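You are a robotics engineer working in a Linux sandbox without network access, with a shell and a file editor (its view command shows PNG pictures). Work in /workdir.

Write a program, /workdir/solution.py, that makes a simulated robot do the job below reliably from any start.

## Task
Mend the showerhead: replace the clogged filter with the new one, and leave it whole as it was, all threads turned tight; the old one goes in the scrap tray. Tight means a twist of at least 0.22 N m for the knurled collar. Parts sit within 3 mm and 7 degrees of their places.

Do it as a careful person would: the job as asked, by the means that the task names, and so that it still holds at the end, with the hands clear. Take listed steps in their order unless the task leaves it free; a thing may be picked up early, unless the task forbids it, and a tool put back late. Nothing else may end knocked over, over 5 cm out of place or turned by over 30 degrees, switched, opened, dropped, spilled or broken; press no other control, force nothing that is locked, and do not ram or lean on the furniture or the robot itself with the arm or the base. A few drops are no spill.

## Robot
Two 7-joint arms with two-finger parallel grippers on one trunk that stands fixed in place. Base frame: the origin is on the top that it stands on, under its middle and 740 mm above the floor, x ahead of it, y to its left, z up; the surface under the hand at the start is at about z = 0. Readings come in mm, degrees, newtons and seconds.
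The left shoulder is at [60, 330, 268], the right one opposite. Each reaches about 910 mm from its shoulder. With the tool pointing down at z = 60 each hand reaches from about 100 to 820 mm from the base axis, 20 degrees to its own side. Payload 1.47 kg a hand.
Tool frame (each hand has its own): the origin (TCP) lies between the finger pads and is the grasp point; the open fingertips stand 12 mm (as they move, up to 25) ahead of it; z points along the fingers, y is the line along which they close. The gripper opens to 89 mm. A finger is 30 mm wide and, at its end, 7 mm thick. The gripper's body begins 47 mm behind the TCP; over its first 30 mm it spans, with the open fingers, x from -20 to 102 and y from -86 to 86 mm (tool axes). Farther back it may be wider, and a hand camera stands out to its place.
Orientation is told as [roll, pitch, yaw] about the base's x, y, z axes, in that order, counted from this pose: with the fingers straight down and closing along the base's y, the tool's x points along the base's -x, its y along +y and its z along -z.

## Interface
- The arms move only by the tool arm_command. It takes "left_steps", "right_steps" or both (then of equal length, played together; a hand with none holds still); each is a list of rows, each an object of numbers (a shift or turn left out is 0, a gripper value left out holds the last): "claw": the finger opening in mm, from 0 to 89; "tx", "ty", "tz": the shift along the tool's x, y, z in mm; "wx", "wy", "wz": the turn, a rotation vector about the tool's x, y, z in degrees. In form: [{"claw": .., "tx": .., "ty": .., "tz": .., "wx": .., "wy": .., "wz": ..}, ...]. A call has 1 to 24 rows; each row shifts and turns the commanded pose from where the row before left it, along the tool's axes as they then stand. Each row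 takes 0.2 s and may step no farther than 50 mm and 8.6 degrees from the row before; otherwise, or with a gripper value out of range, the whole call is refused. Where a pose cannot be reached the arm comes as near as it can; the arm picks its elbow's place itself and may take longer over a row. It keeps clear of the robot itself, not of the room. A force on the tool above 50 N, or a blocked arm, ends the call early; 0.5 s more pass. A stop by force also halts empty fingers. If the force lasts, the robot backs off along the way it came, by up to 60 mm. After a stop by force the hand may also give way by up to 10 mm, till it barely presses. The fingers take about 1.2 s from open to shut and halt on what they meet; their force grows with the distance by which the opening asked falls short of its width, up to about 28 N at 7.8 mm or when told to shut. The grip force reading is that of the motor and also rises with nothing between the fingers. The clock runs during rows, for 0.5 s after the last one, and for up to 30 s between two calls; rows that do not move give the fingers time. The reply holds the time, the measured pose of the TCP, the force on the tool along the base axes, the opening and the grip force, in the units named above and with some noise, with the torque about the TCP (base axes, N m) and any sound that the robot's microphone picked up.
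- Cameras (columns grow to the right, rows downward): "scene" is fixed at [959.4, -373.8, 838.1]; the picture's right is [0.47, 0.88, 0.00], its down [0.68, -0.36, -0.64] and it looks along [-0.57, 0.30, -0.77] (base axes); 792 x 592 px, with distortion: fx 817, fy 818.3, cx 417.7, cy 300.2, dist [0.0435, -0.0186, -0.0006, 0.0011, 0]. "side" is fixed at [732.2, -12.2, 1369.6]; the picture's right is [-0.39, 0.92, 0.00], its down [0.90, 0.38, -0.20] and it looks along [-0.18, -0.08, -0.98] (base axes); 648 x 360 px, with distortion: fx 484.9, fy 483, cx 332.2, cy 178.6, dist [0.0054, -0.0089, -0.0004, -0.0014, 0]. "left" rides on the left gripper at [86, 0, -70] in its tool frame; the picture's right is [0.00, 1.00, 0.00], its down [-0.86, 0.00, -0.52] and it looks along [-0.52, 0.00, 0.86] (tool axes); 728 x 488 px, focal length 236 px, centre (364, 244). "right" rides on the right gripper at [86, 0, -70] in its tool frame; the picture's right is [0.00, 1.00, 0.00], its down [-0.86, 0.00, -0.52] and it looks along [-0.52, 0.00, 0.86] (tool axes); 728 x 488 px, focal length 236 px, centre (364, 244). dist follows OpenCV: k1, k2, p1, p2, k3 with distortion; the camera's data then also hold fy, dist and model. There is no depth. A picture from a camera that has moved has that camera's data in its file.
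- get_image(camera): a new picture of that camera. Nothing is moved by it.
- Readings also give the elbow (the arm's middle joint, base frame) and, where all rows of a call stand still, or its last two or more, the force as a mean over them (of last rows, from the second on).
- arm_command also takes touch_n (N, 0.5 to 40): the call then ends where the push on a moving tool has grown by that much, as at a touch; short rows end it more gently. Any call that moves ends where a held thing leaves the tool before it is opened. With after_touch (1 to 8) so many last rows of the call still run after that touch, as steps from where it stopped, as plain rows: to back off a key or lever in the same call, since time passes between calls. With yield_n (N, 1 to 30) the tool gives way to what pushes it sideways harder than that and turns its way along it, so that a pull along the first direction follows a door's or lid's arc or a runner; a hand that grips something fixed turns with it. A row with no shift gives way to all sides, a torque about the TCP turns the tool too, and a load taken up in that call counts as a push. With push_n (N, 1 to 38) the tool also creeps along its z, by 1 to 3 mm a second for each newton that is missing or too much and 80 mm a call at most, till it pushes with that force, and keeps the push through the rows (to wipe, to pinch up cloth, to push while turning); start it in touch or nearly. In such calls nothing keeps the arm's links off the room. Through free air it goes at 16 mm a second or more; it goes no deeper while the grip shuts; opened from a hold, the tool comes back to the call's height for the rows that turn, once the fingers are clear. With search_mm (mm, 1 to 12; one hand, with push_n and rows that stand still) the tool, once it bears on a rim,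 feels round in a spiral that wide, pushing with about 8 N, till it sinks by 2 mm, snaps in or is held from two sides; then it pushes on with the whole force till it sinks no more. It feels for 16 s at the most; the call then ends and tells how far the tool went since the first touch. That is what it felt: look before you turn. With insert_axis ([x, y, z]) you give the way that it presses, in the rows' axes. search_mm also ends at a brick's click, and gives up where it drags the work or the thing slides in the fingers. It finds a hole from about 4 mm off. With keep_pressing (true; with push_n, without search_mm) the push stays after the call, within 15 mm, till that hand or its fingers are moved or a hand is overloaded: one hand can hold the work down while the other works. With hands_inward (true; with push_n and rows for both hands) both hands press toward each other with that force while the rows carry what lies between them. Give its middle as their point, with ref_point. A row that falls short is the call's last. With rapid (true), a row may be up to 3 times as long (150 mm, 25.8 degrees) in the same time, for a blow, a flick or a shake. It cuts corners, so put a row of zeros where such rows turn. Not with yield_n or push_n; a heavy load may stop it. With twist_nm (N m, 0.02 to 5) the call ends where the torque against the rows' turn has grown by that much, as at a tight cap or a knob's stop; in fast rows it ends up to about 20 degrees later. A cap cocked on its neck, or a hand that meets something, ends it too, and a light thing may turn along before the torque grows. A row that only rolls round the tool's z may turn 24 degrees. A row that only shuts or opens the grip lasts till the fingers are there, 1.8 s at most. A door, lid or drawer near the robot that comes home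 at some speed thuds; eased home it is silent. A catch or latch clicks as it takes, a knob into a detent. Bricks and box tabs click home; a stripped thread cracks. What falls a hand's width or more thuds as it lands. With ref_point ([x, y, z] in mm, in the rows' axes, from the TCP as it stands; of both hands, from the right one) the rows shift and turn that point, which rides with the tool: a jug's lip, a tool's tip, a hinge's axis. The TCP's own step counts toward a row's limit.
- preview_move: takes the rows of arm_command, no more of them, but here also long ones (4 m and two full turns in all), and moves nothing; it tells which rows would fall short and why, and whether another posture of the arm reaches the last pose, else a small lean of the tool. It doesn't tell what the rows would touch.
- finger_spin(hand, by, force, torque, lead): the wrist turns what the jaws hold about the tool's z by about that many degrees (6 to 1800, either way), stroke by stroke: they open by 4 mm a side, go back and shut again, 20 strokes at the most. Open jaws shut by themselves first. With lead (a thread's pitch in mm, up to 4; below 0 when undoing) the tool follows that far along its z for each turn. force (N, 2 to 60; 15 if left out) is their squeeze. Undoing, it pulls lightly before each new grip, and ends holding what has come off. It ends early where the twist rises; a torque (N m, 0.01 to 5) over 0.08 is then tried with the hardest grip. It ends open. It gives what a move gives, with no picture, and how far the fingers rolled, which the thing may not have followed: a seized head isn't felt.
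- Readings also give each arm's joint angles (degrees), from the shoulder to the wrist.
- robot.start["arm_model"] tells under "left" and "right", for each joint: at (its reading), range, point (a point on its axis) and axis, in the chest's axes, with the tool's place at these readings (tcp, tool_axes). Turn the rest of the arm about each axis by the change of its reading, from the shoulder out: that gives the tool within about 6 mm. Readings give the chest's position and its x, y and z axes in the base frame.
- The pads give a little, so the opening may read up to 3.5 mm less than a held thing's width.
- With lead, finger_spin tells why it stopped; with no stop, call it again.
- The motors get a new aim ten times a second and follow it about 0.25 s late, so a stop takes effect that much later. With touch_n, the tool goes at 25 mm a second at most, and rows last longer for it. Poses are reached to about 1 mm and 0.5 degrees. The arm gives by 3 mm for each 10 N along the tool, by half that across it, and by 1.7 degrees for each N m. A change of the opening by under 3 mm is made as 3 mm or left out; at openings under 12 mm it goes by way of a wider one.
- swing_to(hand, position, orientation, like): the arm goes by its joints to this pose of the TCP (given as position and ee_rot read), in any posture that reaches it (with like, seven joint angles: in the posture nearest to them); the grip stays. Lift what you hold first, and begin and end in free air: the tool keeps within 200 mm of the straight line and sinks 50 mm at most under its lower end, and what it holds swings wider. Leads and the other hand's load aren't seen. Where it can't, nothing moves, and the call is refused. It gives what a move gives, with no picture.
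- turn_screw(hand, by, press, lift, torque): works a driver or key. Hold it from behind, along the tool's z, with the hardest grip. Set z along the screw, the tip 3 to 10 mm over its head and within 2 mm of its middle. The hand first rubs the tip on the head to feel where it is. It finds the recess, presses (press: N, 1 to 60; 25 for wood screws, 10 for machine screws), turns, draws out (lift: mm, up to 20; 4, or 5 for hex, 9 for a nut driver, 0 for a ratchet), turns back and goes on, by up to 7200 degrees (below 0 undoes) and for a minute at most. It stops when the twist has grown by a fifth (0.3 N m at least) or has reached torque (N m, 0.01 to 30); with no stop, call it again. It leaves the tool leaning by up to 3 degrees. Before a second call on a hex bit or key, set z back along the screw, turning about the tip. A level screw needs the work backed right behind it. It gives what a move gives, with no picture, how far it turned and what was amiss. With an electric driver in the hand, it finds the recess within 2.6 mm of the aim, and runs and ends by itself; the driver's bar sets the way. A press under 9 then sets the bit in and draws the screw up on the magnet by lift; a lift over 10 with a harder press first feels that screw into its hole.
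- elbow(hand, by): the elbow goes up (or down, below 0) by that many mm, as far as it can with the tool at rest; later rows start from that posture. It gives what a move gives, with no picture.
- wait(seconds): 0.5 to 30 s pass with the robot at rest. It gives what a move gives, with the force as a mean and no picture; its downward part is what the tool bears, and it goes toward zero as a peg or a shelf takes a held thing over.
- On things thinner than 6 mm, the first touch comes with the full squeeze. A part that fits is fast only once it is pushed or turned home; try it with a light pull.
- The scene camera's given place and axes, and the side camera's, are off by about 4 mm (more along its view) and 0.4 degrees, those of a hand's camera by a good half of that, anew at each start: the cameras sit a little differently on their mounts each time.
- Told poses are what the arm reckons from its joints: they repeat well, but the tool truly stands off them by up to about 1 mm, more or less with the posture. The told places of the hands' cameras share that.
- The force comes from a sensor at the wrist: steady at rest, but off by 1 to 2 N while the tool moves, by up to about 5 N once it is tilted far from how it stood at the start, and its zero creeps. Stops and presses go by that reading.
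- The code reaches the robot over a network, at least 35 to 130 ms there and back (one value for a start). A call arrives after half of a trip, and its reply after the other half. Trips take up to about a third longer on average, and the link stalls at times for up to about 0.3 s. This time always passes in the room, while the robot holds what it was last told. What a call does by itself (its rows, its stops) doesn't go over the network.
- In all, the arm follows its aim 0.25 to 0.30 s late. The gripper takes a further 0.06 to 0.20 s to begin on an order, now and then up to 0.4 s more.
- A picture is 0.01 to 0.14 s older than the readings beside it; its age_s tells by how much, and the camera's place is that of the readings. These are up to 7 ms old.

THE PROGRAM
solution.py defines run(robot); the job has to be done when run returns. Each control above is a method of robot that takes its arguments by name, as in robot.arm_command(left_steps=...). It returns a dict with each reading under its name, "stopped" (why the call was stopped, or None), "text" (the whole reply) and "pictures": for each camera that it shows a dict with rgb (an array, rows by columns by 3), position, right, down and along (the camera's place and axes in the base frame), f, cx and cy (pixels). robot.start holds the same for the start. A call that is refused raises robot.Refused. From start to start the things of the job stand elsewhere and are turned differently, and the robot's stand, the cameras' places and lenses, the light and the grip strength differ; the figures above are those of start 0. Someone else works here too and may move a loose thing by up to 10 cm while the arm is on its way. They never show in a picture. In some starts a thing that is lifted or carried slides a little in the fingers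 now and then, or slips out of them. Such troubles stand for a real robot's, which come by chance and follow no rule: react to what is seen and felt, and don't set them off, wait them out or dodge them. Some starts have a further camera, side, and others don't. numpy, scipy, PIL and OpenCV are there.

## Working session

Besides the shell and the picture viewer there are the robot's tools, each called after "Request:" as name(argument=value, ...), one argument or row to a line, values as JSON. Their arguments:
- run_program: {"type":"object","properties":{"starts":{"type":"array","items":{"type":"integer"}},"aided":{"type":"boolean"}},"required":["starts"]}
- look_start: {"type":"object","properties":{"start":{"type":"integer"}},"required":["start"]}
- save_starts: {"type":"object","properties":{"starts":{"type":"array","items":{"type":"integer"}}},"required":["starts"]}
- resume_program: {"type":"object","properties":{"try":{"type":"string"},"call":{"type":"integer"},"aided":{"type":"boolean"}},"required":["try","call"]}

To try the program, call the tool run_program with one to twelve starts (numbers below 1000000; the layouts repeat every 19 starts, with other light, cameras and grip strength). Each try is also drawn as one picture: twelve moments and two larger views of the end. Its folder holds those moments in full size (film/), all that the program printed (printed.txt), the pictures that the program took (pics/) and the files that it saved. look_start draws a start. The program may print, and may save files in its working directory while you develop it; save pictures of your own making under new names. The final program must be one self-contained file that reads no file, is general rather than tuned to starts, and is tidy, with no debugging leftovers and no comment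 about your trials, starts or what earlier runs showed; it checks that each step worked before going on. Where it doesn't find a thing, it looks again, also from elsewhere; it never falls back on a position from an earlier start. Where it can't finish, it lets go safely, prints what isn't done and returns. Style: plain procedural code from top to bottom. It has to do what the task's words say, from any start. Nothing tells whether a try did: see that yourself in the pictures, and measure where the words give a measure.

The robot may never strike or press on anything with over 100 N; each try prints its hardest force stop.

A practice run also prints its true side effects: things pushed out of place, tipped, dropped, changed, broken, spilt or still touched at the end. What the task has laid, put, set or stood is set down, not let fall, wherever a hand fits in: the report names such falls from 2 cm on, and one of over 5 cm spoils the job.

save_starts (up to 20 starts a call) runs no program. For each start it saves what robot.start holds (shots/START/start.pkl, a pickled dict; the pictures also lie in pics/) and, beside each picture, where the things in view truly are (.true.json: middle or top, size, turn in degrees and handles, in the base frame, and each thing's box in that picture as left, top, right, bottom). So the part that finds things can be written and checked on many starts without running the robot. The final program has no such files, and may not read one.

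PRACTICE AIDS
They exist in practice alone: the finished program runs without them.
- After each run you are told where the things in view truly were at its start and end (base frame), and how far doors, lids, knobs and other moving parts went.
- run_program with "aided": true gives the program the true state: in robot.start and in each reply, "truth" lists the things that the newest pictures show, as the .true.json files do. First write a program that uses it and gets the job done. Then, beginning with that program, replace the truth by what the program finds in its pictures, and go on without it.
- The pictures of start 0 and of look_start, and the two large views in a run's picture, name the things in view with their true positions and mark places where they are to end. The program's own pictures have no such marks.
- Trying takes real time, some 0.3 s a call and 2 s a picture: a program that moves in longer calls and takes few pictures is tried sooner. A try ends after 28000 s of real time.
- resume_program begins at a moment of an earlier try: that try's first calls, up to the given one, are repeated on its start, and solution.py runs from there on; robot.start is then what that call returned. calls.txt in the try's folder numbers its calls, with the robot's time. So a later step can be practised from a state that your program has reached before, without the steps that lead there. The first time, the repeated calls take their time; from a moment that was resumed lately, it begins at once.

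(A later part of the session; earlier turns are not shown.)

View /workdir/runs/022_start1/film.png

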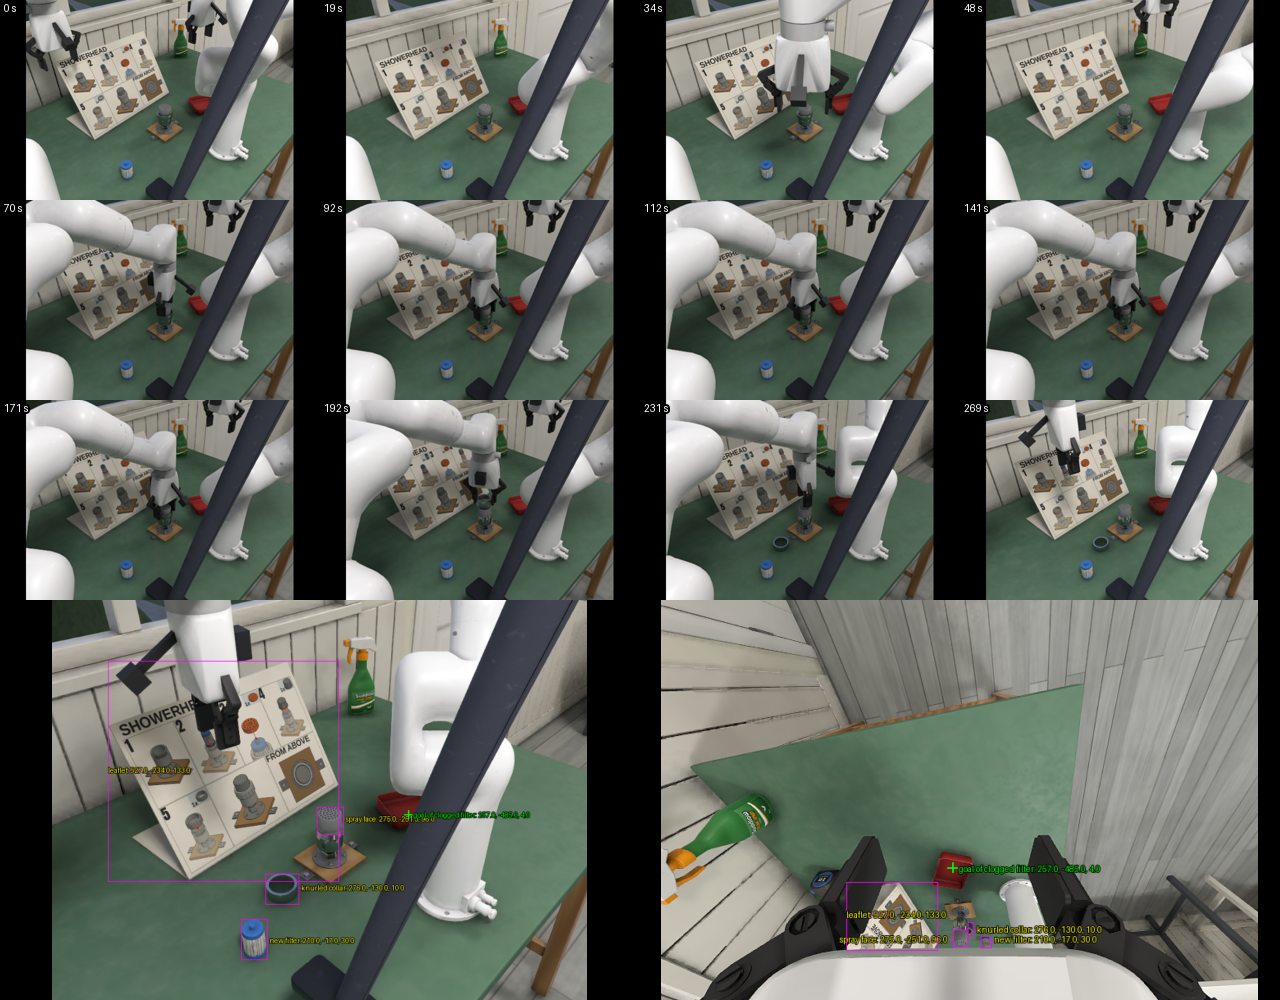

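View /workdir/runs/022_start6/film.png

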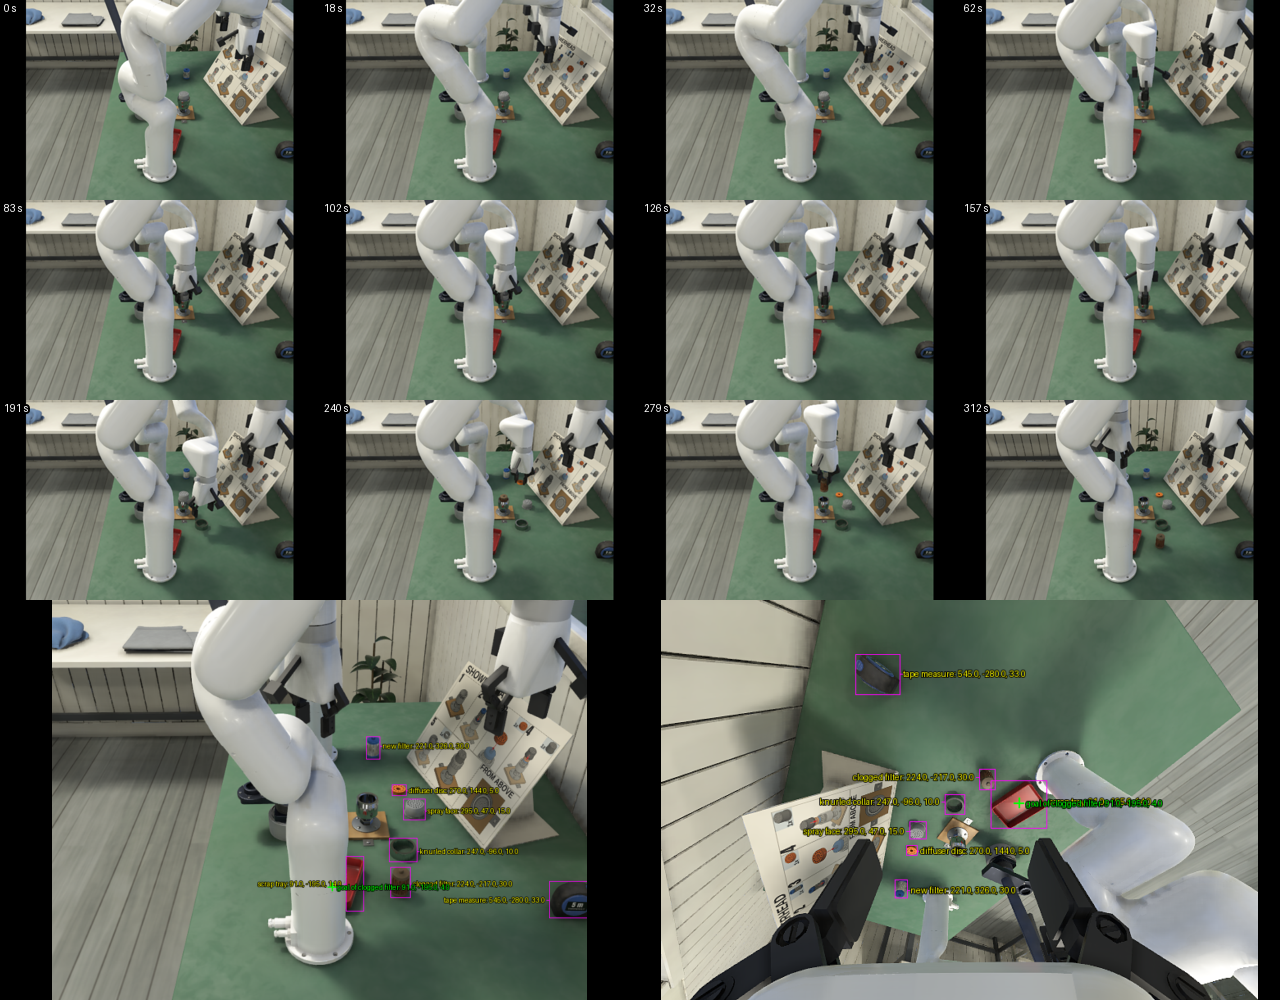

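```bash
cd /workdir; wc -l tmp/src/*; cat tmp/src/10_head.py tmp/src/20_plan.py
```

```text
  133 tmp/src/10_head.py
  210 tmp/src/20_plan.py
  372 tmp/src/30_see.py
  174 tmp/src/40_move.py
  176 tmp/src/50_find.py
  247 tmp/src/60_carry.py
  196 tmp/src/70_job.py
 1508 total
"""Replace the showerhead's clogged filter. Lengths are in mm, angles in degrees, forces in N.

A pose is [x, y, z, roll, pitch, yaw] of the TCP in the base frame; a pitch above zero raises the hand's camera.
"""
from itertools import product
from types import SimpleNamespace

import cv2
import numpy as np
from scipy.optimize import least_squares
from scipy.spatial.transform import Rotation

UP = np.array([0.0, 0.0, 1.0])
TOOL_DOWN = np.diag([-1.0, 1.0, -1.0])
SHOULDER = {"left": np.array([60.0, 330.0, 268.0]), "right": np.array([60.0, -330.0, 268.0])}
OTHER = {"left": "right", "right": "left"}

# Maps of the table: corner, cell size and number of cells each way.
CORNER, CELL, CELLS = np.array([-900.0, -1100.0]), 4.0, 550
MARGINS = (3, 10, 22)
BLOCKED = 1000.0

# Colours as log(red / green) and log(blue / green) under a light that shows the mat in its own colour.
COLOURS = {"mat": (-0.23, -0.19), "grey": (0.0, 0.0), "wood": (0.21, -0.32), "blue": (-0.44, 0.43),
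           "red": (1.0, -0.06), "cream": (0.05, -0.09), "orange": (0.47, -0.45), "brown": (0.14, -0.17)}

# The parts are round, and their heights count from their middles. width: between the pads; grip: where the fingertips
# reach down to; solids: (radius, from, to); rings: the edges that show, (radius, height); paint: rings of its colour;
# dots: radii of the circles of holes on its top. In the showerhead, its middle is at the height entry as it meets the
# part below it, and at the height seat when it is home; there it shows from the height bare on.
FILTER = dict(radius=18, height=60, width=35, grip=9, entry=111, seat=74, bare=9, dots=[],
              solids=[(17.5, -30, 22), (5, 22, 30)],
              rings=[(16.8, 22), (17.4, 14.8), (17.8, -22.4), (18, -30), (3.8, 29.1)],
              paint=[(11, 22), (17.8, 19), (17.8, -27), (2, 30), (5, 26)])
SHAPES = {
    "collar": SimpleNamespace(
        radius=29, height=20.5, width=57, grip=-7.5, entry=121.7, seat=79, bare=-11, colour=None, dots=[], paint=[],
        solids=[(28.9, -10.2, 10.2)], rings=[(27.4, 10.2), (22.5, 10.2), (28.6, -9.4), (22.5, -10.2)]),
    "face": SimpleNamespace(
        radius=24.5, height=30.5, width=44, grip=-3.5, entry=121.3, seat=96.2, bare=-4, colour="grey",
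        dots=[5.05, 11.07, 17.06], paint=[(8, 15.2), (14, 15.2), (22, 8), (22, -4), (22, -15.2)],
        solids=[(22.1, -12.7, 15.2), (24.7, -15.2, -12.7)], rings=[(20.6, 14.9), (24.7, -14.6), (19, -15.2)]),
    "disc": SimpleNamespace(
        radius=18, height=9, width=35, grip=-3.5, entry=108.5, seat=101.5, bare=-5, colour="orange",
        dots=[12.7], paint=[(9, 4.5), (16.5, 4.5), (17.8, 0), (9, -4.5), (16.5, -4.5)],
        solids=[(18, -4.5, 4.5)], rings=[(18, 4.2), (5.5, 3.5), (18, -4), (5.5, -3.5)]),
    "old filter": SimpleNamespace(colour="brown", **FILTER),
    "new filter": SimpleNamespace(colour="blue", **FILTER),
}
STACK = ("new filter", "disc", "face", "collar")
THREAD_START, THREAD_PITCH, STROKE_OPENING, TIGHT = 85, 2, 68, 0.4
PLATE_TOP, TRAY_FLOOR, TRAY_RIM, CLUTTER_TOP = 10, 4, 28, 265
LEAFLET_HALF_WIDTH, LEAFLET_HALF_DEPTH, LEAFLET_TOP, LEAFLET_SLOPE = 210, 96, 265, 1.73

job = SimpleNamespace()


class Trouble(Exception):
    """A step did not work, and may be tried again."""


class GiveUp(Exception):
    """The job cannot be finished."""


def unit(v):
    return v / np.maximum(np.linalg.norm(v, axis=-1, keepdims=True), 1e-9)


def dot(a, b):
    return (a * b).sum(-1)


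def heading(degrees):
    a = np.radians(degrees)
    return np.stack([np.cos(a), np.sin(a), 0 * a], -1)


def bearing(v):
    return np.degrees(np.arctan2(v[..., 1], v[..., 0]))


def wrapped(degrees):
    return (degrees + 180) % 360 - 180


def angle_between(a, b):
    return np.degrees(np.arccos(np.clip(dot(a, b), -1, 1)))


def turn(yaw):
    return Rotation.from_euler("z", yaw, degrees=True).as_matrix()


def tool_axes(pose):
    return Rotation.from_euler("xyz", np.asarray(pose)[..., 3:], degrees=True).as_matrix() @ TOOL_DOWN


def poses_at(points, pitch, yaw):
    return np.stack(np.broadcast_arrays(*np.atleast_2d(points).T, 0.0, pitch, yaw), -1)


def raised(pose, by):
    return pose + np.multiply.outer(by, [0, 0, 1, 0, 0, 0])


def ring(radius, z=0.0, count=16):
    return radius * heading(np.arange(count) * 360 / count) + z * UP


def spread(centre, reach, step, axes=np.eye(3)[:2]):
    """A square of points around a centre."""
    span = np.arange(-reach, reach + 0.1, step)
    return centre + np.stack(np.meshgrid(span, span), -1).reshape(-1, 2) @ axes


def frame_of(axis, toward):
    """Axes whose z is the given axis and whose x points as nearly as it can toward a direction."""
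    y = unit(np.cross(axis, toward + np.array([1e-4, 2e-4, 0])))
    return np.stack([np.cross(y, axis), y, axis], -1)


def body_points(name, axis, margin=0):
    """Points on the rims of a part, from its middle."""
    rims = [ring(radius + margin, z) for radius, low, high in SHAPES[name].solids for z in (low, high)]
    return np.vstack(rims) @ frame_of(axis, UP).T


def support(name, axis):
    """How far a part reaches below its middle."""
    return -body_points(name, axis)[:, 2].min()


# ---------------------------------------------------------------- the robot's shape and the room around it

def fingertip(width):
    """How far the fingertips stand ahead of the TCP at this opening."""
    return np.sqrt(55 ** 2 - (width / 2 - 9) ** 2) - 30


def lowest_finger(pose, width):
    """The height of the fingers' lowest corner."""
    pitch = np.radians(pose[..., 4])
    return pose[..., 2] - fingertip(width) * np.cos(pitch) - 15 * abs(np.sin(pitch))


def clear_height(pose):
    """The height from which on a hand or its load passes over the parts near this pose."""
    return np.where(np.linalg.norm(pose[..., :2] - job.head[:2], axis=-1) < 105, 128.0, 75.0)


def hand_boxes(width):
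    """The hand as boxes (low corner, high corner) in the tool's axes: four for the fingers, two for their links."""
    half, end = width / 2, fingertip(width)
    boxes = []
    for x, inner, outer, back, front in ((15, half, half + 8, end - 18, end), (15, half, half + 14, end - 45, end - 18),
                                         (18, half * 0.8, max(58, half + 42), -90, end - 45)):
        boxes += [((-x, side * inner, back), (x, side * outer, front)) for side in (1, -1)]
    return boxes + [((-36, -58, -150), (36, 58, -55)), ((30, -16, -110), (104, 16, -58)),
                    ((-60, -22, -125), (-25, 22, -75)), ((-42, -42, -200), (42, 42, -150))]


def box_points(low, high, step=20):
    counts = [int(np.ceil(abs(b - a) / step)) + 1 for a, b in zip(low, high)]
    index = np.indices(counts).reshape(3, -1).T
    last = np.array(counts) - 1
    outside = ((index == 0) | (index == last)).any(1)
    return np.array(low) + index[outside] / last * (np.array(high) - low)


def arm_model(hand, poses):
    """For poses reached with the elbow up: the arm's balls (x, y, z, radius) and its leeway to any limit."""
    axes = tool_axes(poses)
    x, z = axes[..., 0], axes[..., 2]
    centre = poses[:, :3] - 247 * z - SHOULDER[hand]
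    wrist = centre
    for _ in range(5):
        out = unit(wrist * [1, 1, 0])
        across = np.cross(UP, out)
        span = np.linalg.norm(wrist, axis=1)
        fit = np.clip(span, 100, 648)
        upper = np.arctan2(dot(wrist, out), wrist[:, 2]) - np.arccos((fit ** 2 - 34716) / (595.4 * fit))
        fore = upper + np.arccos((fit ** 2 - 211967) / 209104) + np.radians(12.75)
        forearm = np.sin(fore)[:, None] * out + np.cos(fore)[:, None] * UP
        hinge = np.cross(forearm, z)
        bend = np.degrees(np.arctan2(dot(hinge, across), dot(forearm, z)))
        hinge = hinge + 0.05 * across
        offset = unit(np.cross(z, hinge))
        wrist = centre - 76 * offset
    azimuth = bearing(out)
    leeway = np.min([(640 - span) / 2, (span - 140) / 2, 166 - angle_between(x, offset), 2 * (bend - 4),
                     165 - np.abs(azimuth), 120 - np.degrees(upper), dot(wrist, out) - 100], axis=0)
    elbow = 297.7 * (np.sin(upper)[:, None] * out + np.cos(upper)[:, None] * UP)
    balls = [(elbow * t, 62) for t in (0.3, 0.65, 1)] + [(wrist - forearm * d, 55) for d in (270, 200, 130, 60, 0)]
    balls += [(centre + z * d, r) for d, r in ((0, 55), (80, 52), (155, 72), (220, 62))]
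    balls += [(centre + 172 * z + 85 * x, 30)]
    return np.stack([np.c_[p + SHOULDER[hand], np.full(len(p), r)] for p, r in balls], 1), leeway


def cell_of(points):
    return np.clip(np.rint((np.asarray(points)[..., :2] - CORNER) / CELL).astype(np.int32), 0, CELLS - 1)


def map_at(grid, points):
    cell = cell_of(points)
    return grid[cell[..., 0], cell[..., 1]]


def cell_centres():
    return (CORNER + CELL * np.indices((CELLS, CELLS)).transpose(1, 2, 0)).astype(np.float32)


def grown(grid, by):
    size = 2 * int(np.ceil(by / CELL)) + 1
    return cv2.dilate(grid, cv2.getStructuringElement(cv2.MORPH_ELLIPSE, (size, size)))


def in_axes_of(place, points):
    """Coordinates of points along and across a thing that stands at place = (x, y, yaw)."""
    local = (points[..., :2] - place[:2]) @ turn(place[2])[:2, :2]
    return local[..., 0], local[..., 1]


def stand_heights():
    """Heights of the robot's own mast and columns."""
    x, y = cell_centres().transpose(2, 0, 1)
    heights = 70.0 * (np.hypot(x, y) < 47)
    heights[(x > -108) & (x < 70) & (abs(y) < 29)] = 116
    pole = (x < 22) & (x > -260) & (abs(y) < 23)
    heights[pole] = np.maximum(heights, 116 + (22 - x) / 0.26)[pole]
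    for shoulder in SHOULDER.values():
        away = np.hypot(x - shoulder[0], y - shoulder[1])
        heights[(x > -45) & (x < 60) & (abs(y - shoulder[1]) < 30)] = 75
        heights[away < 65] = np.maximum(heights, 12)[away < 65]
        heights[away < 50] = 200
    return heights.astype(np.float32)


def set_room(heights):
    """Keeps the heights of what stands fixed, grown by each margin."""
    job.room = {m: grown(np.where(heights > 0, heights + m, 0).astype(np.float32), m) for m in MARGINS + (55,)}


def height_map(margin, skip):
    """The room's heights with the showerhead, the tray and the loose parts put in, but for those in skip."""
    posts = []
    if job.head is not None and "head" not in skip:
        posts = [(job.head, 32, 112)] + [(job.head, 65, PLATE_TOP)] * (margin > MARGINS[0])
    for name, part in job.parts.items():
        if part.where in ("table", "tray") and name not in skip:
            posts += [(centre, radius, top) for centre, radius, top in outline_posts(name, part)]
    heights = job.room[margin].copy()
    for centre, radius, top in posts:
        (i, j), n = cell_of(centre), int((radius + margin) / CELL) + 1
        patch = np.s_[max(i - n, 0):i + n + 1, max(j - n, 0):j + n + 1]
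        inside = np.linalg.norm(job.cells[patch] - centre[:2], axis=-1) < radius + margin
        heights[patch] = np.maximum(heights[patch], inside * (top + margin))
    if job.tray is not None:
        (i, j), n = cell_of(job.tray), int((85 + margin) / CELL)
        patch = np.s_[max(i - n, 0):i + n + 1, max(j - n, 0):j + n + 1]
        u, v = in_axes_of(job.tray, job.cells[patch])
        rim = abs(np.maximum(abs(u) - 63, abs(v) - 48)) < 2 + margin
        heights[patch] = np.maximum(heights[patch], rim * (TRAY_RIM + margin))
    return heights


def outline_posts(name, part):
    """Upright cylinders (middle, radius, top) that cover a part however it lies."""
    shape = SHAPES[name]
    upright = abs(part.axis[2])
    lying = np.sqrt(max(0, 1 - upright ** 2))
    top = part.centre[2] + upright * shape.height / 2 + lying * shape.radius
    reach = lying * max(shape.height / 2 - shape.radius / 2, 0) * unit(part.axis * [1, 1, 0])
    return [(part.centre + side * reach, shape.radius + 3 * lying, top) for side in (1, -1)]


def pose_costs(hand, poses, width, skip=(), load=None):
    """0 for poses with plenty of room, more for tight ones, BLOCKED for those that hit something or are out of reach."""
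    poses = np.atleast_2d(poses)
    balls, leeway = arm_model(hand, poses)
    costs = np.where(leeway < 0, BLOCKED, np.clip(12 - leeway, 0, None) / 4)
    links = balls[:, 3:9]
    costs[(links[..., 2] < np.maximum(map_at(job.room[55], links), 75)).any(1)] = BLOCKED
    inside = map_at(job.inside, balls)
    costs += 3 * (inside[:, 2:] < 30).any(1) + BLOCKED * (inside[:, 7:] < -120).any(1)
    live = np.flatnonzero(costs < BLOCKED)
    boxes = [box_points(*box) for box in hand_boxes(width)] + ([load] if load is not None else [])
    fingers = sum(len(points) for points in boxes[:4])
    points = poses[live, None, :3] + np.vstack(boxes) @ tool_axes(poses[live]).transpose(0, 2, 1)
    cell, z = cell_of(points), points[..., 2]
    costs[live] += BLOCKED * ((z[:, :fingers] < -2).any(1) | (z[:, fingers:] < 5).any(1))
    for margin, cost in zip(MARGINS, (BLOCKED, 4, 1)):
        heights = height_map(margin, skip)[cell[..., 0], cell[..., 1]]
        costs[live] += cost * ((heights > 0) & (z < heights)).any(1)
    return np.minimum(costs, BLOCKED)


def arm_gaps(hand, poses, other_poses):
    """The least distance between this arm at any of the poses and the other arm, for each of its poses."""
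    mine = arm_model(hand, np.atleast_2d(poses))[0].reshape(-1, 4)
    others = arm_model(OTHER[hand], np.atleast_2d(other_poses))[0]
    return np.array([(np.linalg.norm(balls[:, None, :3] - mine[:, :3], axis=-1) - balls[:, 3:] - mine[:, 3]).min()
                     for balls in others])


def between(corners, step, degrees):
    """Poses along straight lines through the corners, the first one left out."""
    poses = []
    for a, b in zip(corners, corners[1:]):
        count = int(np.ceil(max(np.linalg.norm((b - a)[:3]) / step, np.linalg.norm((b - a)[3:]) / degrees, 1)))
        poses += [a + (b - a) * (i + 1) / count for i in range(count)]
    return np.array(poses)


def plan_routes(hand, goal, width, load=None, mind_other=False):
    """Clear ways from where the hand is to the goal, as lists of corner poses, the best first."""
    start, found = job.aim[hand], []
    turns = [t for t in wrapped(goal[5] - start[5]) + np.array([-360, 0, 360]) if abs(t) < 420]
    for scatter in (0, 120, 260, 400):
        for turning, lift, shape in product(turns, (0, 30, 70, 130, 200, 300), range(4)):
            end, top = np.r_[goal[:5], start[5] + turning], max(start[2], goal[2]) + lift
            a, b = raised(start, top - start[2]), raised(end, top - end[2])
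            via = (a + b) / 2
            if scatter:
                via += job.dice.uniform(-1, 1, 6) * [scatter, scatter, 0, 0, 0, (abs(turning) + scatter / 3) / 2]
                via[3:5] *= job.dice.integers(2)
            route = [start, *([a, via, b], [a, via], [via, b], [via])[shape], end]
            poses = between(route, 15, 8)
            if (arm_model(hand, poses[len(poses) // 6:])[1] < 0).any():
                continue
            costs = pose_costs(hand, poses, width, load=load)
            leaving = np.argmax(costs < BLOCKED)
            if leaving > 6 or (costs[leaving:] >= BLOCKED).any():
                continue
            if mind_other and arm_gaps(OTHER[hand], job.aim[OTHER[hand]], poses[3:]).min(initial=99) < 10:
                continue
            found.append((len(costs) + 2 * costs[leaving:].sum() + 20 * leaving, costs[leaving:].max(), route))
        found.sort(key=lambda item: item[0])
        if found and (found[0][1] < 4 or scatter):
            break
    return [route for _, _, route in found]
```

```bash
cd /workdir; cat tmp/src/30_see.py
```

```text
# ---------------------------------------------------------------- pictures

def project(view, points):
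    """Pixel coordinates and depths of points of the base frame."""
    local = (points - view.eye.astype(points.dtype)) @ view.axes.T.astype(points.dtype)
    depth = np.maximum(local[..., 2], 5)
    x, y = local[..., 0] / depth, local[..., 1] / depth
    if view.distortion is not None:
        k1, k2, p1, p2, k3 = map(float, view.distortion)
        r = np.minimum(x * x + y * y, 1)
        gain = 1 + r * (k1 + r * (k2 + r * k3))
        x, y = x * gain + 2 * p1 * x * y + p2 * (r + 2 * x * x), y * gain + 2 * p2 * x * y + p1 * (r + 2 * y * y)
    return np.stack([x * view.fx + view.cx, y * view.fy + view.cy], -1), depth


def sample(image, pixels):
    flat = np.clip(pixels, -9, 9999).reshape(-1, 2).astype(np.float32)
    padded = np.resize(flat, (len(flat) // 1024 + 1, 1024, 2))
    values = cv2.remap(image, padded, None, cv2.INTER_LINEAR)
    return values.reshape(-1, *image.shape[2:])[:len(flat)].reshape(pixels.shape[:-1] + image.shape[2:])


def in_sight(view, points):
    """Pixel coordinates of points, and whether each is in the picture with nothing known in front of it."""
    pixels, depth = project(view, points)
    return pixels, (depth > 20) & (sample(view.nearness, pixels) * depth < 1) & (sample(view.frame, pixels) > 0.99)


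def hide(view, points, wholly=False):
    """Marks what lies behind the convex body with these corners as hidden, or wholly all that shows in its outline."""
    pixels, depth = project(view, points)
    if depth.min() > 5:
        mask = np.zeros(view.frame.shape, np.uint8)
        cv2.fillConvexPoly(mask, cv2.convexHull(np.clip(pixels, -9999, 9999).astype(np.int32)), 1)
        np.maximum(view.nearness, 1 if wholly else 1 / depth.mean(), out=view.nearness, where=mask > 0)


def hide_robot(view, camera):
    ball = unit(box_points((-1, -1, -1), (1, 1, 1), 1))
    for hand, shoulder in SHOULDER.items():
        if hand != camera:
            for *centre, radius in arm_model(hand, tool_pose(hand)[None])[0][0]:
                hide(view, centre + 1.15 * radius * ball)
        for z, radius in ((0, 58), (60, 50), (120, 55), (180, 65), (240, 70)):
            hide(view, shoulder * [1, 1, 0] + np.vstack([ring(radius, z), ring(radius, z + 60)]))
    hide(view, np.vstack([ring(47), ring(47, 85)]))
    hide(view, box_points((-108, -30, 85), (72, 30, 116), 200))
    for z in range(110, 900, 130):
        hide(view, np.vstack([ring(24, h) - [0.26 * (h - 110), 0, 0] for h in (z, z + 130)]))
    if camera in SHOULDER:
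        for low, high in hand_boxes(job.reading[camera + "_width"])[:6]:
            corners = box_points(np.maximum(low, [-99, -99, -62]), high, 200)
            hide(view, view.tcp + corners @ view.tool.T, True)
        view.nearness[int(view.cy + 0.77 * view.fy):] = 1


def leaflet_points(across, z):
    """Points of the leaflet's slanted board, in its own axes."""
    across, z = (a.ravel() for a in np.meshgrid(across, z))
    return np.stack([across, z / LEAFLET_SLOPE - LEAFLET_HALF_DEPTH, z], -1)


def hide_things(view, subject):
    """Marks what lies behind the leaflet, the showerhead and the parts other than the subject as hidden."""
    if job.leaflet is not None:
        searching = subject is None or job.parts[subject].where == "lost"
        for across in np.arange(-LEAFLET_HALF_WIDTH, LEAFLET_HALF_WIDTH, 70):
            for z in np.arange(0, LEAFLET_TOP, 53):
                tile = leaflet_points([across - 5, across + 75], [z, z + 58])
                hide(view, tile @ turn(job.leaflet[2]).T + job.leaflet * [1, 1, 0], searching)
    if job.head is not None and subject != "head" and (subject is None or job.parts[subject].where != "head"):
        hide(view, job.head + np.vstack([ring(34, 10), ring(30, 85), ring(22, 110)]))
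    for name, part in job.parts.items():
        if name != subject and (part.where in ("table", "tray", "hand") or (subject, name, part.where) == ("collar", "face", "head")):
            centre, axis = part_pose(name)
            hide(view, centre + body_points(name, axis, 3))


def make_view(camera, picture, subject=None):
    """A picture with its camera's data, its colours and edges, and a map of what is hidden in it."""
    rgb = np.asarray(picture["rgb"], np.float32)
    view = SimpleNamespace(
        eye=np.array(picture["position"], float), distortion=picture.get("dist"), colours={},
        axes=np.array([picture["right"], picture["down"], picture["along"]], float),
        fx=float(picture["f"]), fy=float(picture.get("fy", picture["f"])),
        cx=float(picture["cx"]) - 0.5, cy=float(picture["cy"]) - 0.5, rgb=cv2.GaussianBlur(rgb, (0, 0), 0.6),
        frame=np.ones(rgb.shape[:2], np.float32), nearness=np.zeros(rgb.shape[:2], np.float32))
    if camera in SHOULDER:
        place, axes = job.mount[camera]
        view.tcp, view.tool = np.array(job.reading[camera + "_position"]), view.axes.T @ axes
        view.eye = view.tcp + view.tool @ place

    level = np.log(cv2.GaussianBlur(rgb, (0, 0), 0.9) + 8)
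    chroma = level[..., ::2] - level[..., 1:2]
    some, mat = chroma[::4, ::4].reshape(-1, 2), np.array(COLOURS["mat"])
    for within in (0.16, 0.1, 0.08):
        close = np.linalg.norm(some - mat, axis=1) < within
        mat = np.median(some[close], 0) if close.sum() > 200 else mat
    view.chroma = chroma - (mat - COLOURS["mat"]).astype(np.float32)
    view.light = level[..., 1] - np.median(level[::4, ::4, 1].ravel()[close] if close.any() else level)

    red = view.rgb[..., 0]
    view.dark = 1 - red / (cv2.morphologyEx(red, cv2.MORPH_CLOSE, np.ones((11, 11), np.uint8)) + 1)
    gx, gy = (cv2.Sobel(level, cv2.CV_32F, *order) / 8 for order in ((1, 0), (0, 1)))
    xx, yy, xy = (cv2.GaussianBlur(dot(a, b), (0, 0), 0.9) for a, b in ((gx, gx), (gy, gy), (gx, gy)))
    weak = 0.0006 + 4 * np.median((xx + yy)[::4, ::4].ravel()[close] if close.any() else 0)
    view.edges = np.dstack([xx - yy, 2 * xy]) / (xx + yy + weak)[..., None].astype(np.float32)
    hide_robot(view, camera)
    hide_things(view, subject)
    return view


def look(camera, subject=None):
    return make_view(camera, job.robot.get_image(camera=camera)["pictures"][camera], subject)


def close_look(hand, subject):
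    """A picture from a hand's camera, once the arm has come to rest."""
    call("wait", seconds=0.5)
    check_hold(hand)
    return look(hand, subject)


def colour_map(view, colour):
    """How well each pixel fits a colour, from 0 to 1; with no colour, how much of an edge it shows."""
    if colour is None:
        return np.linalg.norm(view.edges, axis=-1)
    if colour not in view.colours:
        target = np.array(COLOURS[colour], np.float32)
        off, strength = view.chroma - target, np.linalg.norm(target)
        along = off @ unit(target)
        misfit = (dot(off, off) - along ** 2) / (0.055 + 0.08 * strength) ** 2 + (along / (0.055 + 0.22 * strength)) ** 2
        darkest = {"cream": -0.3, "grey": -1.0}.get(colour, -1.6)
        view.colours[colour] = (np.exp(-misfit / 2) * np.clip((view.light - darkest) / 0.3, 0, 1)).astype(np.float32)
    return view.colours[colour]


def top_view(views, colour, z, near, reach):
    """Maps of a colour at the height z, within reach of a place: its mean over the views, and its highest value."""
    (i0, j0), (i1, j1) = cell_of(np.array(near[:2]) - reach), cell_of(np.array(near[:2]) + reach)
    patch = np.s_[i0:i1 + 1, j0:j1 + 1]
    points = np.dstack([job.cells[patch], np.full_like(job.cells[patch][..., 0], z)])
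    total, count, highest = np.zeros((3, CELLS, CELLS), np.float32)
    for view in views:
        pixels, seen = in_sight(view, points)
        value = sample(colour_map(view, colour), pixels) * seen
        total[patch] += value
        count[patch] += seen
        highest[patch] = np.maximum(highest[patch], value)
    return (total + 0.06) / (count + 0.2), highest


def match(views, layers, near, reach, step, yaws):
    """The place (x, y, yaw) where layers of (colour, points at one height, weight) fit best, and their score."""
    size = reach + max(np.abs(points[:, :2]).max() for _, points, _ in layers)
    maps = {key: top_view(views, *key, near, size)[0] for key in {(colour, p[0, 2]) for colour, p, _ in layers}}
    span = np.arange(-reach, reach + 1, step)
    places = np.stack(np.meshgrid(near[0] + span, near[1] + span, yaws), -1).reshape(-1, 3)
    places = places[map_at(job.inside, places) > 30]
    steps = np.array([step, step, yaws[1] - yaws[0] if len(yaws) > 1 else 0])
    for _ in range(4):
        along, across, scores = heading(places[:, 2]), heading(places[:, 2] + 90), 0
        for colour, points, weight in layers:
            for x, y, z in points:
                scores += weight / len(points) * map_at(maps[colour, z], places + x * along + y * across)
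        best = places[np.argsort(-scores)[:12]]
        steps = steps / 2
        places = (best[:, None] + (np.indices((5, 5, 5)).reshape(3, -1).T - 2) * steps).reshape(-1, 3)
    return best[0], scores.max()


def rectangle(half_x, half_y, z, step):
    points = box_points((-half_x, -half_y, -step), (half_x, half_y, step), step)
    return points[points[:, 2] == 0] + z * UP


def find_head(views):
    layers = [("wood", ring(43, PLATE_TOP, 24), 0.4), ("grey", np.vstack([ring(6, 111, 4), ring(15, 111, 8)]), 0.3),
              ("mat", ring(82, 0, 24), 0.3)]
    place, score = match(views, layers, (350, 0), 800, 10, [0])
    return place * [1, 1, 0] if score > 0.45 else None


def find_tray(views, near=(350, 0), reach=800):
    layers = [("red", rectangle(60, 45, TRAY_RIM, 12), 0.5), ("red", rectangle(54, 39, 0, 12), 0.5),
              ("red", rectangle(70, 55, TRAY_RIM, 12), -0.3), ("red", rectangle(68, 53, 0, 12), -0.3)]
    place, score = match(views, layers, near, reach, 16, np.arange(0, 180, 20))
    return place if score > 0.3 else None


def find_leaflet(views):
    inside, outside = np.arange(-200, 201, 25), [-228, 228]
    layers = [("mat", np.c_[inside, np.full(len(inside), -LEAFLET_HALF_DEPTH - 14), 0 * inside], 0.25),
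              ("mat", leaflet_points(inside, [10]), -0.25)]
    for z in (10, 70, 135, 200, 255):
        layers += [("cream", leaflet_points(inside, [z]), 0.15), ("cream", leaflet_points(outside, [z]), -0.06)]
    place, score = match(views, layers, (200, 0), 750, 30, np.arange(0, 360, 10))
    return place if score > 0.35 else None


def map_table(views):
    """Adds the mat that the views show to what is known of it, and maps how far inside its outline each cell lies."""
    job.mat |= top_view(views, "mat", 0, (200, 0), 1100)[1] > 0.6
    mat = 1 - grown(1 - job.mat.astype(np.uint8), 8)
    labels = cv2.connectedComponents(grown(mat, 40))[1]
    own = (labels == np.bincount(labels[mat > 0]).argmax()) & (mat > 0)
    table = np.zeros((CELLS, CELLS), np.uint8)
    cv2.fillConvexPoly(table, cv2.convexHull(cv2.findNonZero(own.astype(np.uint8))), 1)
    job.inside = CELL * (cv2.distanceTransform(table, cv2.DIST_L2, 5) - cv2.distanceTransform(1 - table, cv2.DIST_L2, 5))


def map_obstacles():
    """Works out what stands in the way; where neither mat nor a known thing was seen, something tall may stand."""
    heights = stand_heights()
    if job.leaflet is not None:
        across, back = in_axes_of(job.leaflet, job.cells)
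        board = (abs(across) < LEAFLET_HALF_WIDTH + 5) & (abs(back) < LEAFLET_HALF_DEPTH + 4)
        slope = np.clip((back + LEAFLET_HALF_DEPTH + 6) * LEAFLET_SLOPE, 0, LEAFLET_TOP + 4)
        heights = np.maximum(heights, board * slope).astype(np.float32)
    parts = [(part.centre, 60) for part in job.parts.values() if part.where == "table"]
    for thing, radius in [(job.head, 105), (job.tray, 110)] + parts:
        if thing is not None:
            job.mat |= np.linalg.norm(job.cells - thing[:2], axis=-1) < radius
    explained = job.mat | (grown(heights, 30) > 0) | (job.inside < 0)
    clutter = grown(1 - grown(explained.astype(np.uint8), 12), 16) > 0
    set_room(np.maximum(heights, CLUTTER_TOP * clutter).astype(np.float32))


def unhidden(shape, points, eye):
    """Which points of a part, in its own axes, the part itself leaves in sight from the eye."""
    rays = eye - points
    rise = np.where(abs(rays[:, 2]) < 1e-6, 1e-6, rays[:, 2])
    clear = np.ones(len(points), bool)
    for radius, low, high in shape.solids:
        ends = np.sort([(low + 1 - points[:, 2]) / rise, (high - 1 - points[:, 2]) / rise], axis=0).clip(0, 1)
        nearest = np.clip(-dot(points[:, :2], rays[:, :2]) / dot(rays[:, :2], rays[:, :2]), *ends)
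        inside = np.linalg.norm(points[:, :2] + nearest[:, None] * rays[:, :2], axis=1) < radius - 0.5
        clear &= ~(inside & (ends[1] > ends[0]))
    return clear


def outline(name, centre, axis, eye, spacing):
    """What shows of a part: points on its edges, the edges' directions, and points of its colour."""
    shape, frame = SHAPES[name], frame_of(axis, eye - centre)
    eye = (eye - centre) @ frame
    points = [ring(radius, z, int(6.3 * (radius + 5) / spacing)) for radius, z in shape.rings]
    directions = [unit(np.cross(UP, p)) for p in points]
    for radius, low, high in shape.solids:
        if eye[0] > radius:
            graze = np.degrees(np.arccos(radius / eye[0]))
            heights = np.arange(low + spacing / 2, high, 2 * spacing)[:, None] * UP
            points += [radius * heading(side * graze) + heights for side in (1, -1)]
            directions += [UP + 0 * heights] * 2
    points, directions = np.vstack(points), np.vstack(directions)
    paint = np.vstack([np.zeros((0, 3))] + [ring(radius, z, 12) for radius, z in shape.paint])
    clear = unhidden(shape, points, eye)
    if job.parts[name].where == "head":
        clear &= points[:, 2] > shape.bare
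    return points[clear] @ frame.T, directions[clear] @ frame.T, paint[unhidden(shape, paint, eye)] @ frame.T


def edge_normals(view, points, directions):
    pixels, seen = in_sight(view, points)
    along = unit(project(view, points + 0.1 * directions)[0] - pixels)
    return pixels, along[..., ::-1] * [1, -1], seen


def shows_dots(view, name, centre, axis):
    return bool(SHAPES[name].dots) and angle_between(axis, unit(view.eye - centre)) < 62


def dottedness(view, name, centres, axis):
    """How clearly the circles of dots show on a part's top, from 0 to 1."""
    shape, frame = SHAPES[name], frame_of(axis, view.eye - centres[0])
    on, off = (np.vstack([ring(radius + shift, shape.height / 2, 29) for radius in shape.dots]) @ frame.T
               for shift in (0, -3))
    on, off = (np.minimum(sample(view.dark, project(view, centres[:, None] + p)[0]), 0.4).mean(1) for p in (on, off))
    return np.clip((on - off) / 0.12, 0, 1)


def part_scores(view, name, centres, axis, spacing=4.0):
    """How well the picture shows the part at each of the centres, from 0 to about 1."""
    points, directions, paint = outline(name, centres.mean(0), axis, view.eye, spacing)
    pixels, normals, seen = edge_normals(view, centres[:, None] + points, directions)
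    edges, (nx, ny) = sample(view.edges, pixels), np.moveaxis(normals, -1, 0)
    agreement = (edges[..., 0] * (nx * nx - ny * ny) + edges[..., 1] * 2 * nx * ny) * seen
    scores = agreement.sum(1) / np.maximum(seen.sum(1), 0.6 * len(points))
    if shows_dots(view, name, centres.mean(0), axis):
        scores = 0.65 * scores + 0.35 * dottedness(view, name, centres, axis)
    if len(paint):
        pixels, seen = in_sight(view, centres[:, None] + paint)
        coloured = (sample(colour_map(view, SHAPES[name].colour), pixels) * seen).sum(1)
        least = {"lost": 0.3, "hand": 1}.get(job.parts[name].where, 0.7)
        scores *= np.clip(least + 1.5 * coloured / np.maximum(seen.sum(1), 0.5 * len(paint)), 0, 1)
    return scores


def edge_marks(view, name, centre, axis, reach):
    """Points of a part's outline with the pixels of the edges near them, the edges' normals and their weights."""
    points, directions, _ = outline(name, centre, axis, view.eye, 1.5)
    pixels, normals, seen = edge_normals(view, centre + points, directions)
    offsets = np.arange(-reach - 1, reach + 1.1, 0.5)
    profile = sample(view.rgb, pixels[:, None] + offsets[:, None] * normals[:, None])
    slope, offsets = np.linalg.norm(profile[:, 2:] - profile[:, :-2], axis=-1), offsets[1:-1]
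    peaks = (slope[:, 1:-1] >= slope[:, :-2]) & (slope[:, 1:-1] > slope[:, 2:])
    merit = peaks * slope[:, 1:-1] / (slope[:, 1:-1] + 10) * np.exp(-(offsets[1:-1] / reach) ** 2)
    rows, best = np.arange(len(points)), merit.argmax(1) + 1
    before, at, after = (slope[rows, best + i] for i in (-1, 0, 1))
    shift = offsets[best] + np.clip(0.25 * (after - before) / np.maximum(2 * at - before - after, 1e-3), -0.3, 0.3)
    return points, pixels + shift[:, None] * normals, normals, seen * peaks.any(1) * at / (at + 12)


def dot_marks(view, name, centre, axis):
    """The same for the dark dots on the top of the face or the disc, each taken to lie on one of its circles."""
    shape, top = SHAPES[name], centre + axis * SHAPES[name].height / 2
    if not shows_dots(view, name, centre, axis):
        return np.zeros((0, 3)), np.zeros((0, 2)), np.zeros((0, 2)), np.zeros(0)
    rim = project(view, top + ring(shape.dots[-1] + 3) @ frame_of(axis, view.eye - centre).T)[0]
    dark = view.dark * cv2.fillConvexPoly(np.zeros(view.dark.shape, np.uint8), np.int32(np.rint(rim)), 1)
    dark = np.maximum(dark - max(0.15, 0.5 * dark.max()), 0)
    count, labels = cv2.connectedComponents((dark > 0).astype(np.uint8), connectivity=4)
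    rows, columns = np.nonzero(dark)
    mass, u, v = (np.bincount(labels[rows, columns], dark[rows, columns] * a, count)[1:] for a in (1, columns, rows))
    pixels = np.c_[u / mass, v / mass]
    rays = np.c_[(pixels - (view.cx, view.cy)) / (view.fx, view.fy), np.ones(len(pixels))] @ view.axes
    spots = view.eye - top + rays * (dot(top - view.eye, axis) / dot(rays, axis))[:, None]
    off = abs(np.linalg.norm(spots, axis=1)[:, None] - shape.dots)
    points = top + unit(spots) * np.array(shape.dots)[off.argmin(1), None]
    _, normals, seen = edge_normals(view, points, unit(np.cross(axis, spots)))
    return points - centre, pixels, normals, 2.5 * seen * (off.min(1) < 2)


def refine(view, name, centre, axis, give, frame=np.eye(3)):
    """Draws a part's pose onto the picture's edges. give: how far it may shift along and turn about the frame's axes."""
    def moved(change):
        change = change * give
        return centre + frame @ change[:3], Rotation.from_rotvec(frame @ change[3:], degrees=True)

    def misfit(change):
        middle, rotation = moved(change)
        off = weights * dot(project(view, middle + rotation.apply(points))[0] - pixels, normals)
        return np.r_[off / np.sqrt(np.sqrt(1 + (off / outlier) ** 4)), 1.5 * change]

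    change = np.zeros(6)
    for reach, outlier in ((4, 1.6), (3, 1), (2, 0.6), (2, 0.4)):
        middle, rotation = moved(change)
        pose = view, name, middle, rotation.apply(axis)
        points, pixels, normals, weights = map(np.concatenate, zip(edge_marks(*pose, reach), dot_marks(*pose)))
        points = rotation.inv().apply(points)
        change = least_squares(misfit, change, max_nfev=8).x
    middle, rotation = moved(change)
    return middle, rotation.apply(axis)


def best_fit(view, name, guesses, give, frame=np.eye(3), near=None):
    """Of guesses (centres, axis), the pose that the picture bears out best: (score, centre, axis).

    With near, a pose loses score by its distance from that point.
    """
    def scores(centres, axis, spacing):
        loss = 0 if near is None else 0.006 * np.linalg.norm(centres - near, axis=1)
        return part_scores(view, name, centres, axis, spacing) - loss

    ranked = []
    for centres, axis in guesses:
        each = scores(centres, axis, 4)
        ranked.append((each.max(), centres[each.argmax()], axis))
    ranked.sort(key=lambda item: -item[0])
    fits = [refine(view, name, centre, axis, np.array(give), frame) for _, centre, axis in ranked[:5]]
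    return max(((scores(centre[None], axis, 2)[0], centre, axis) for centre, axis in fits), key=lambda item: item[0])
```

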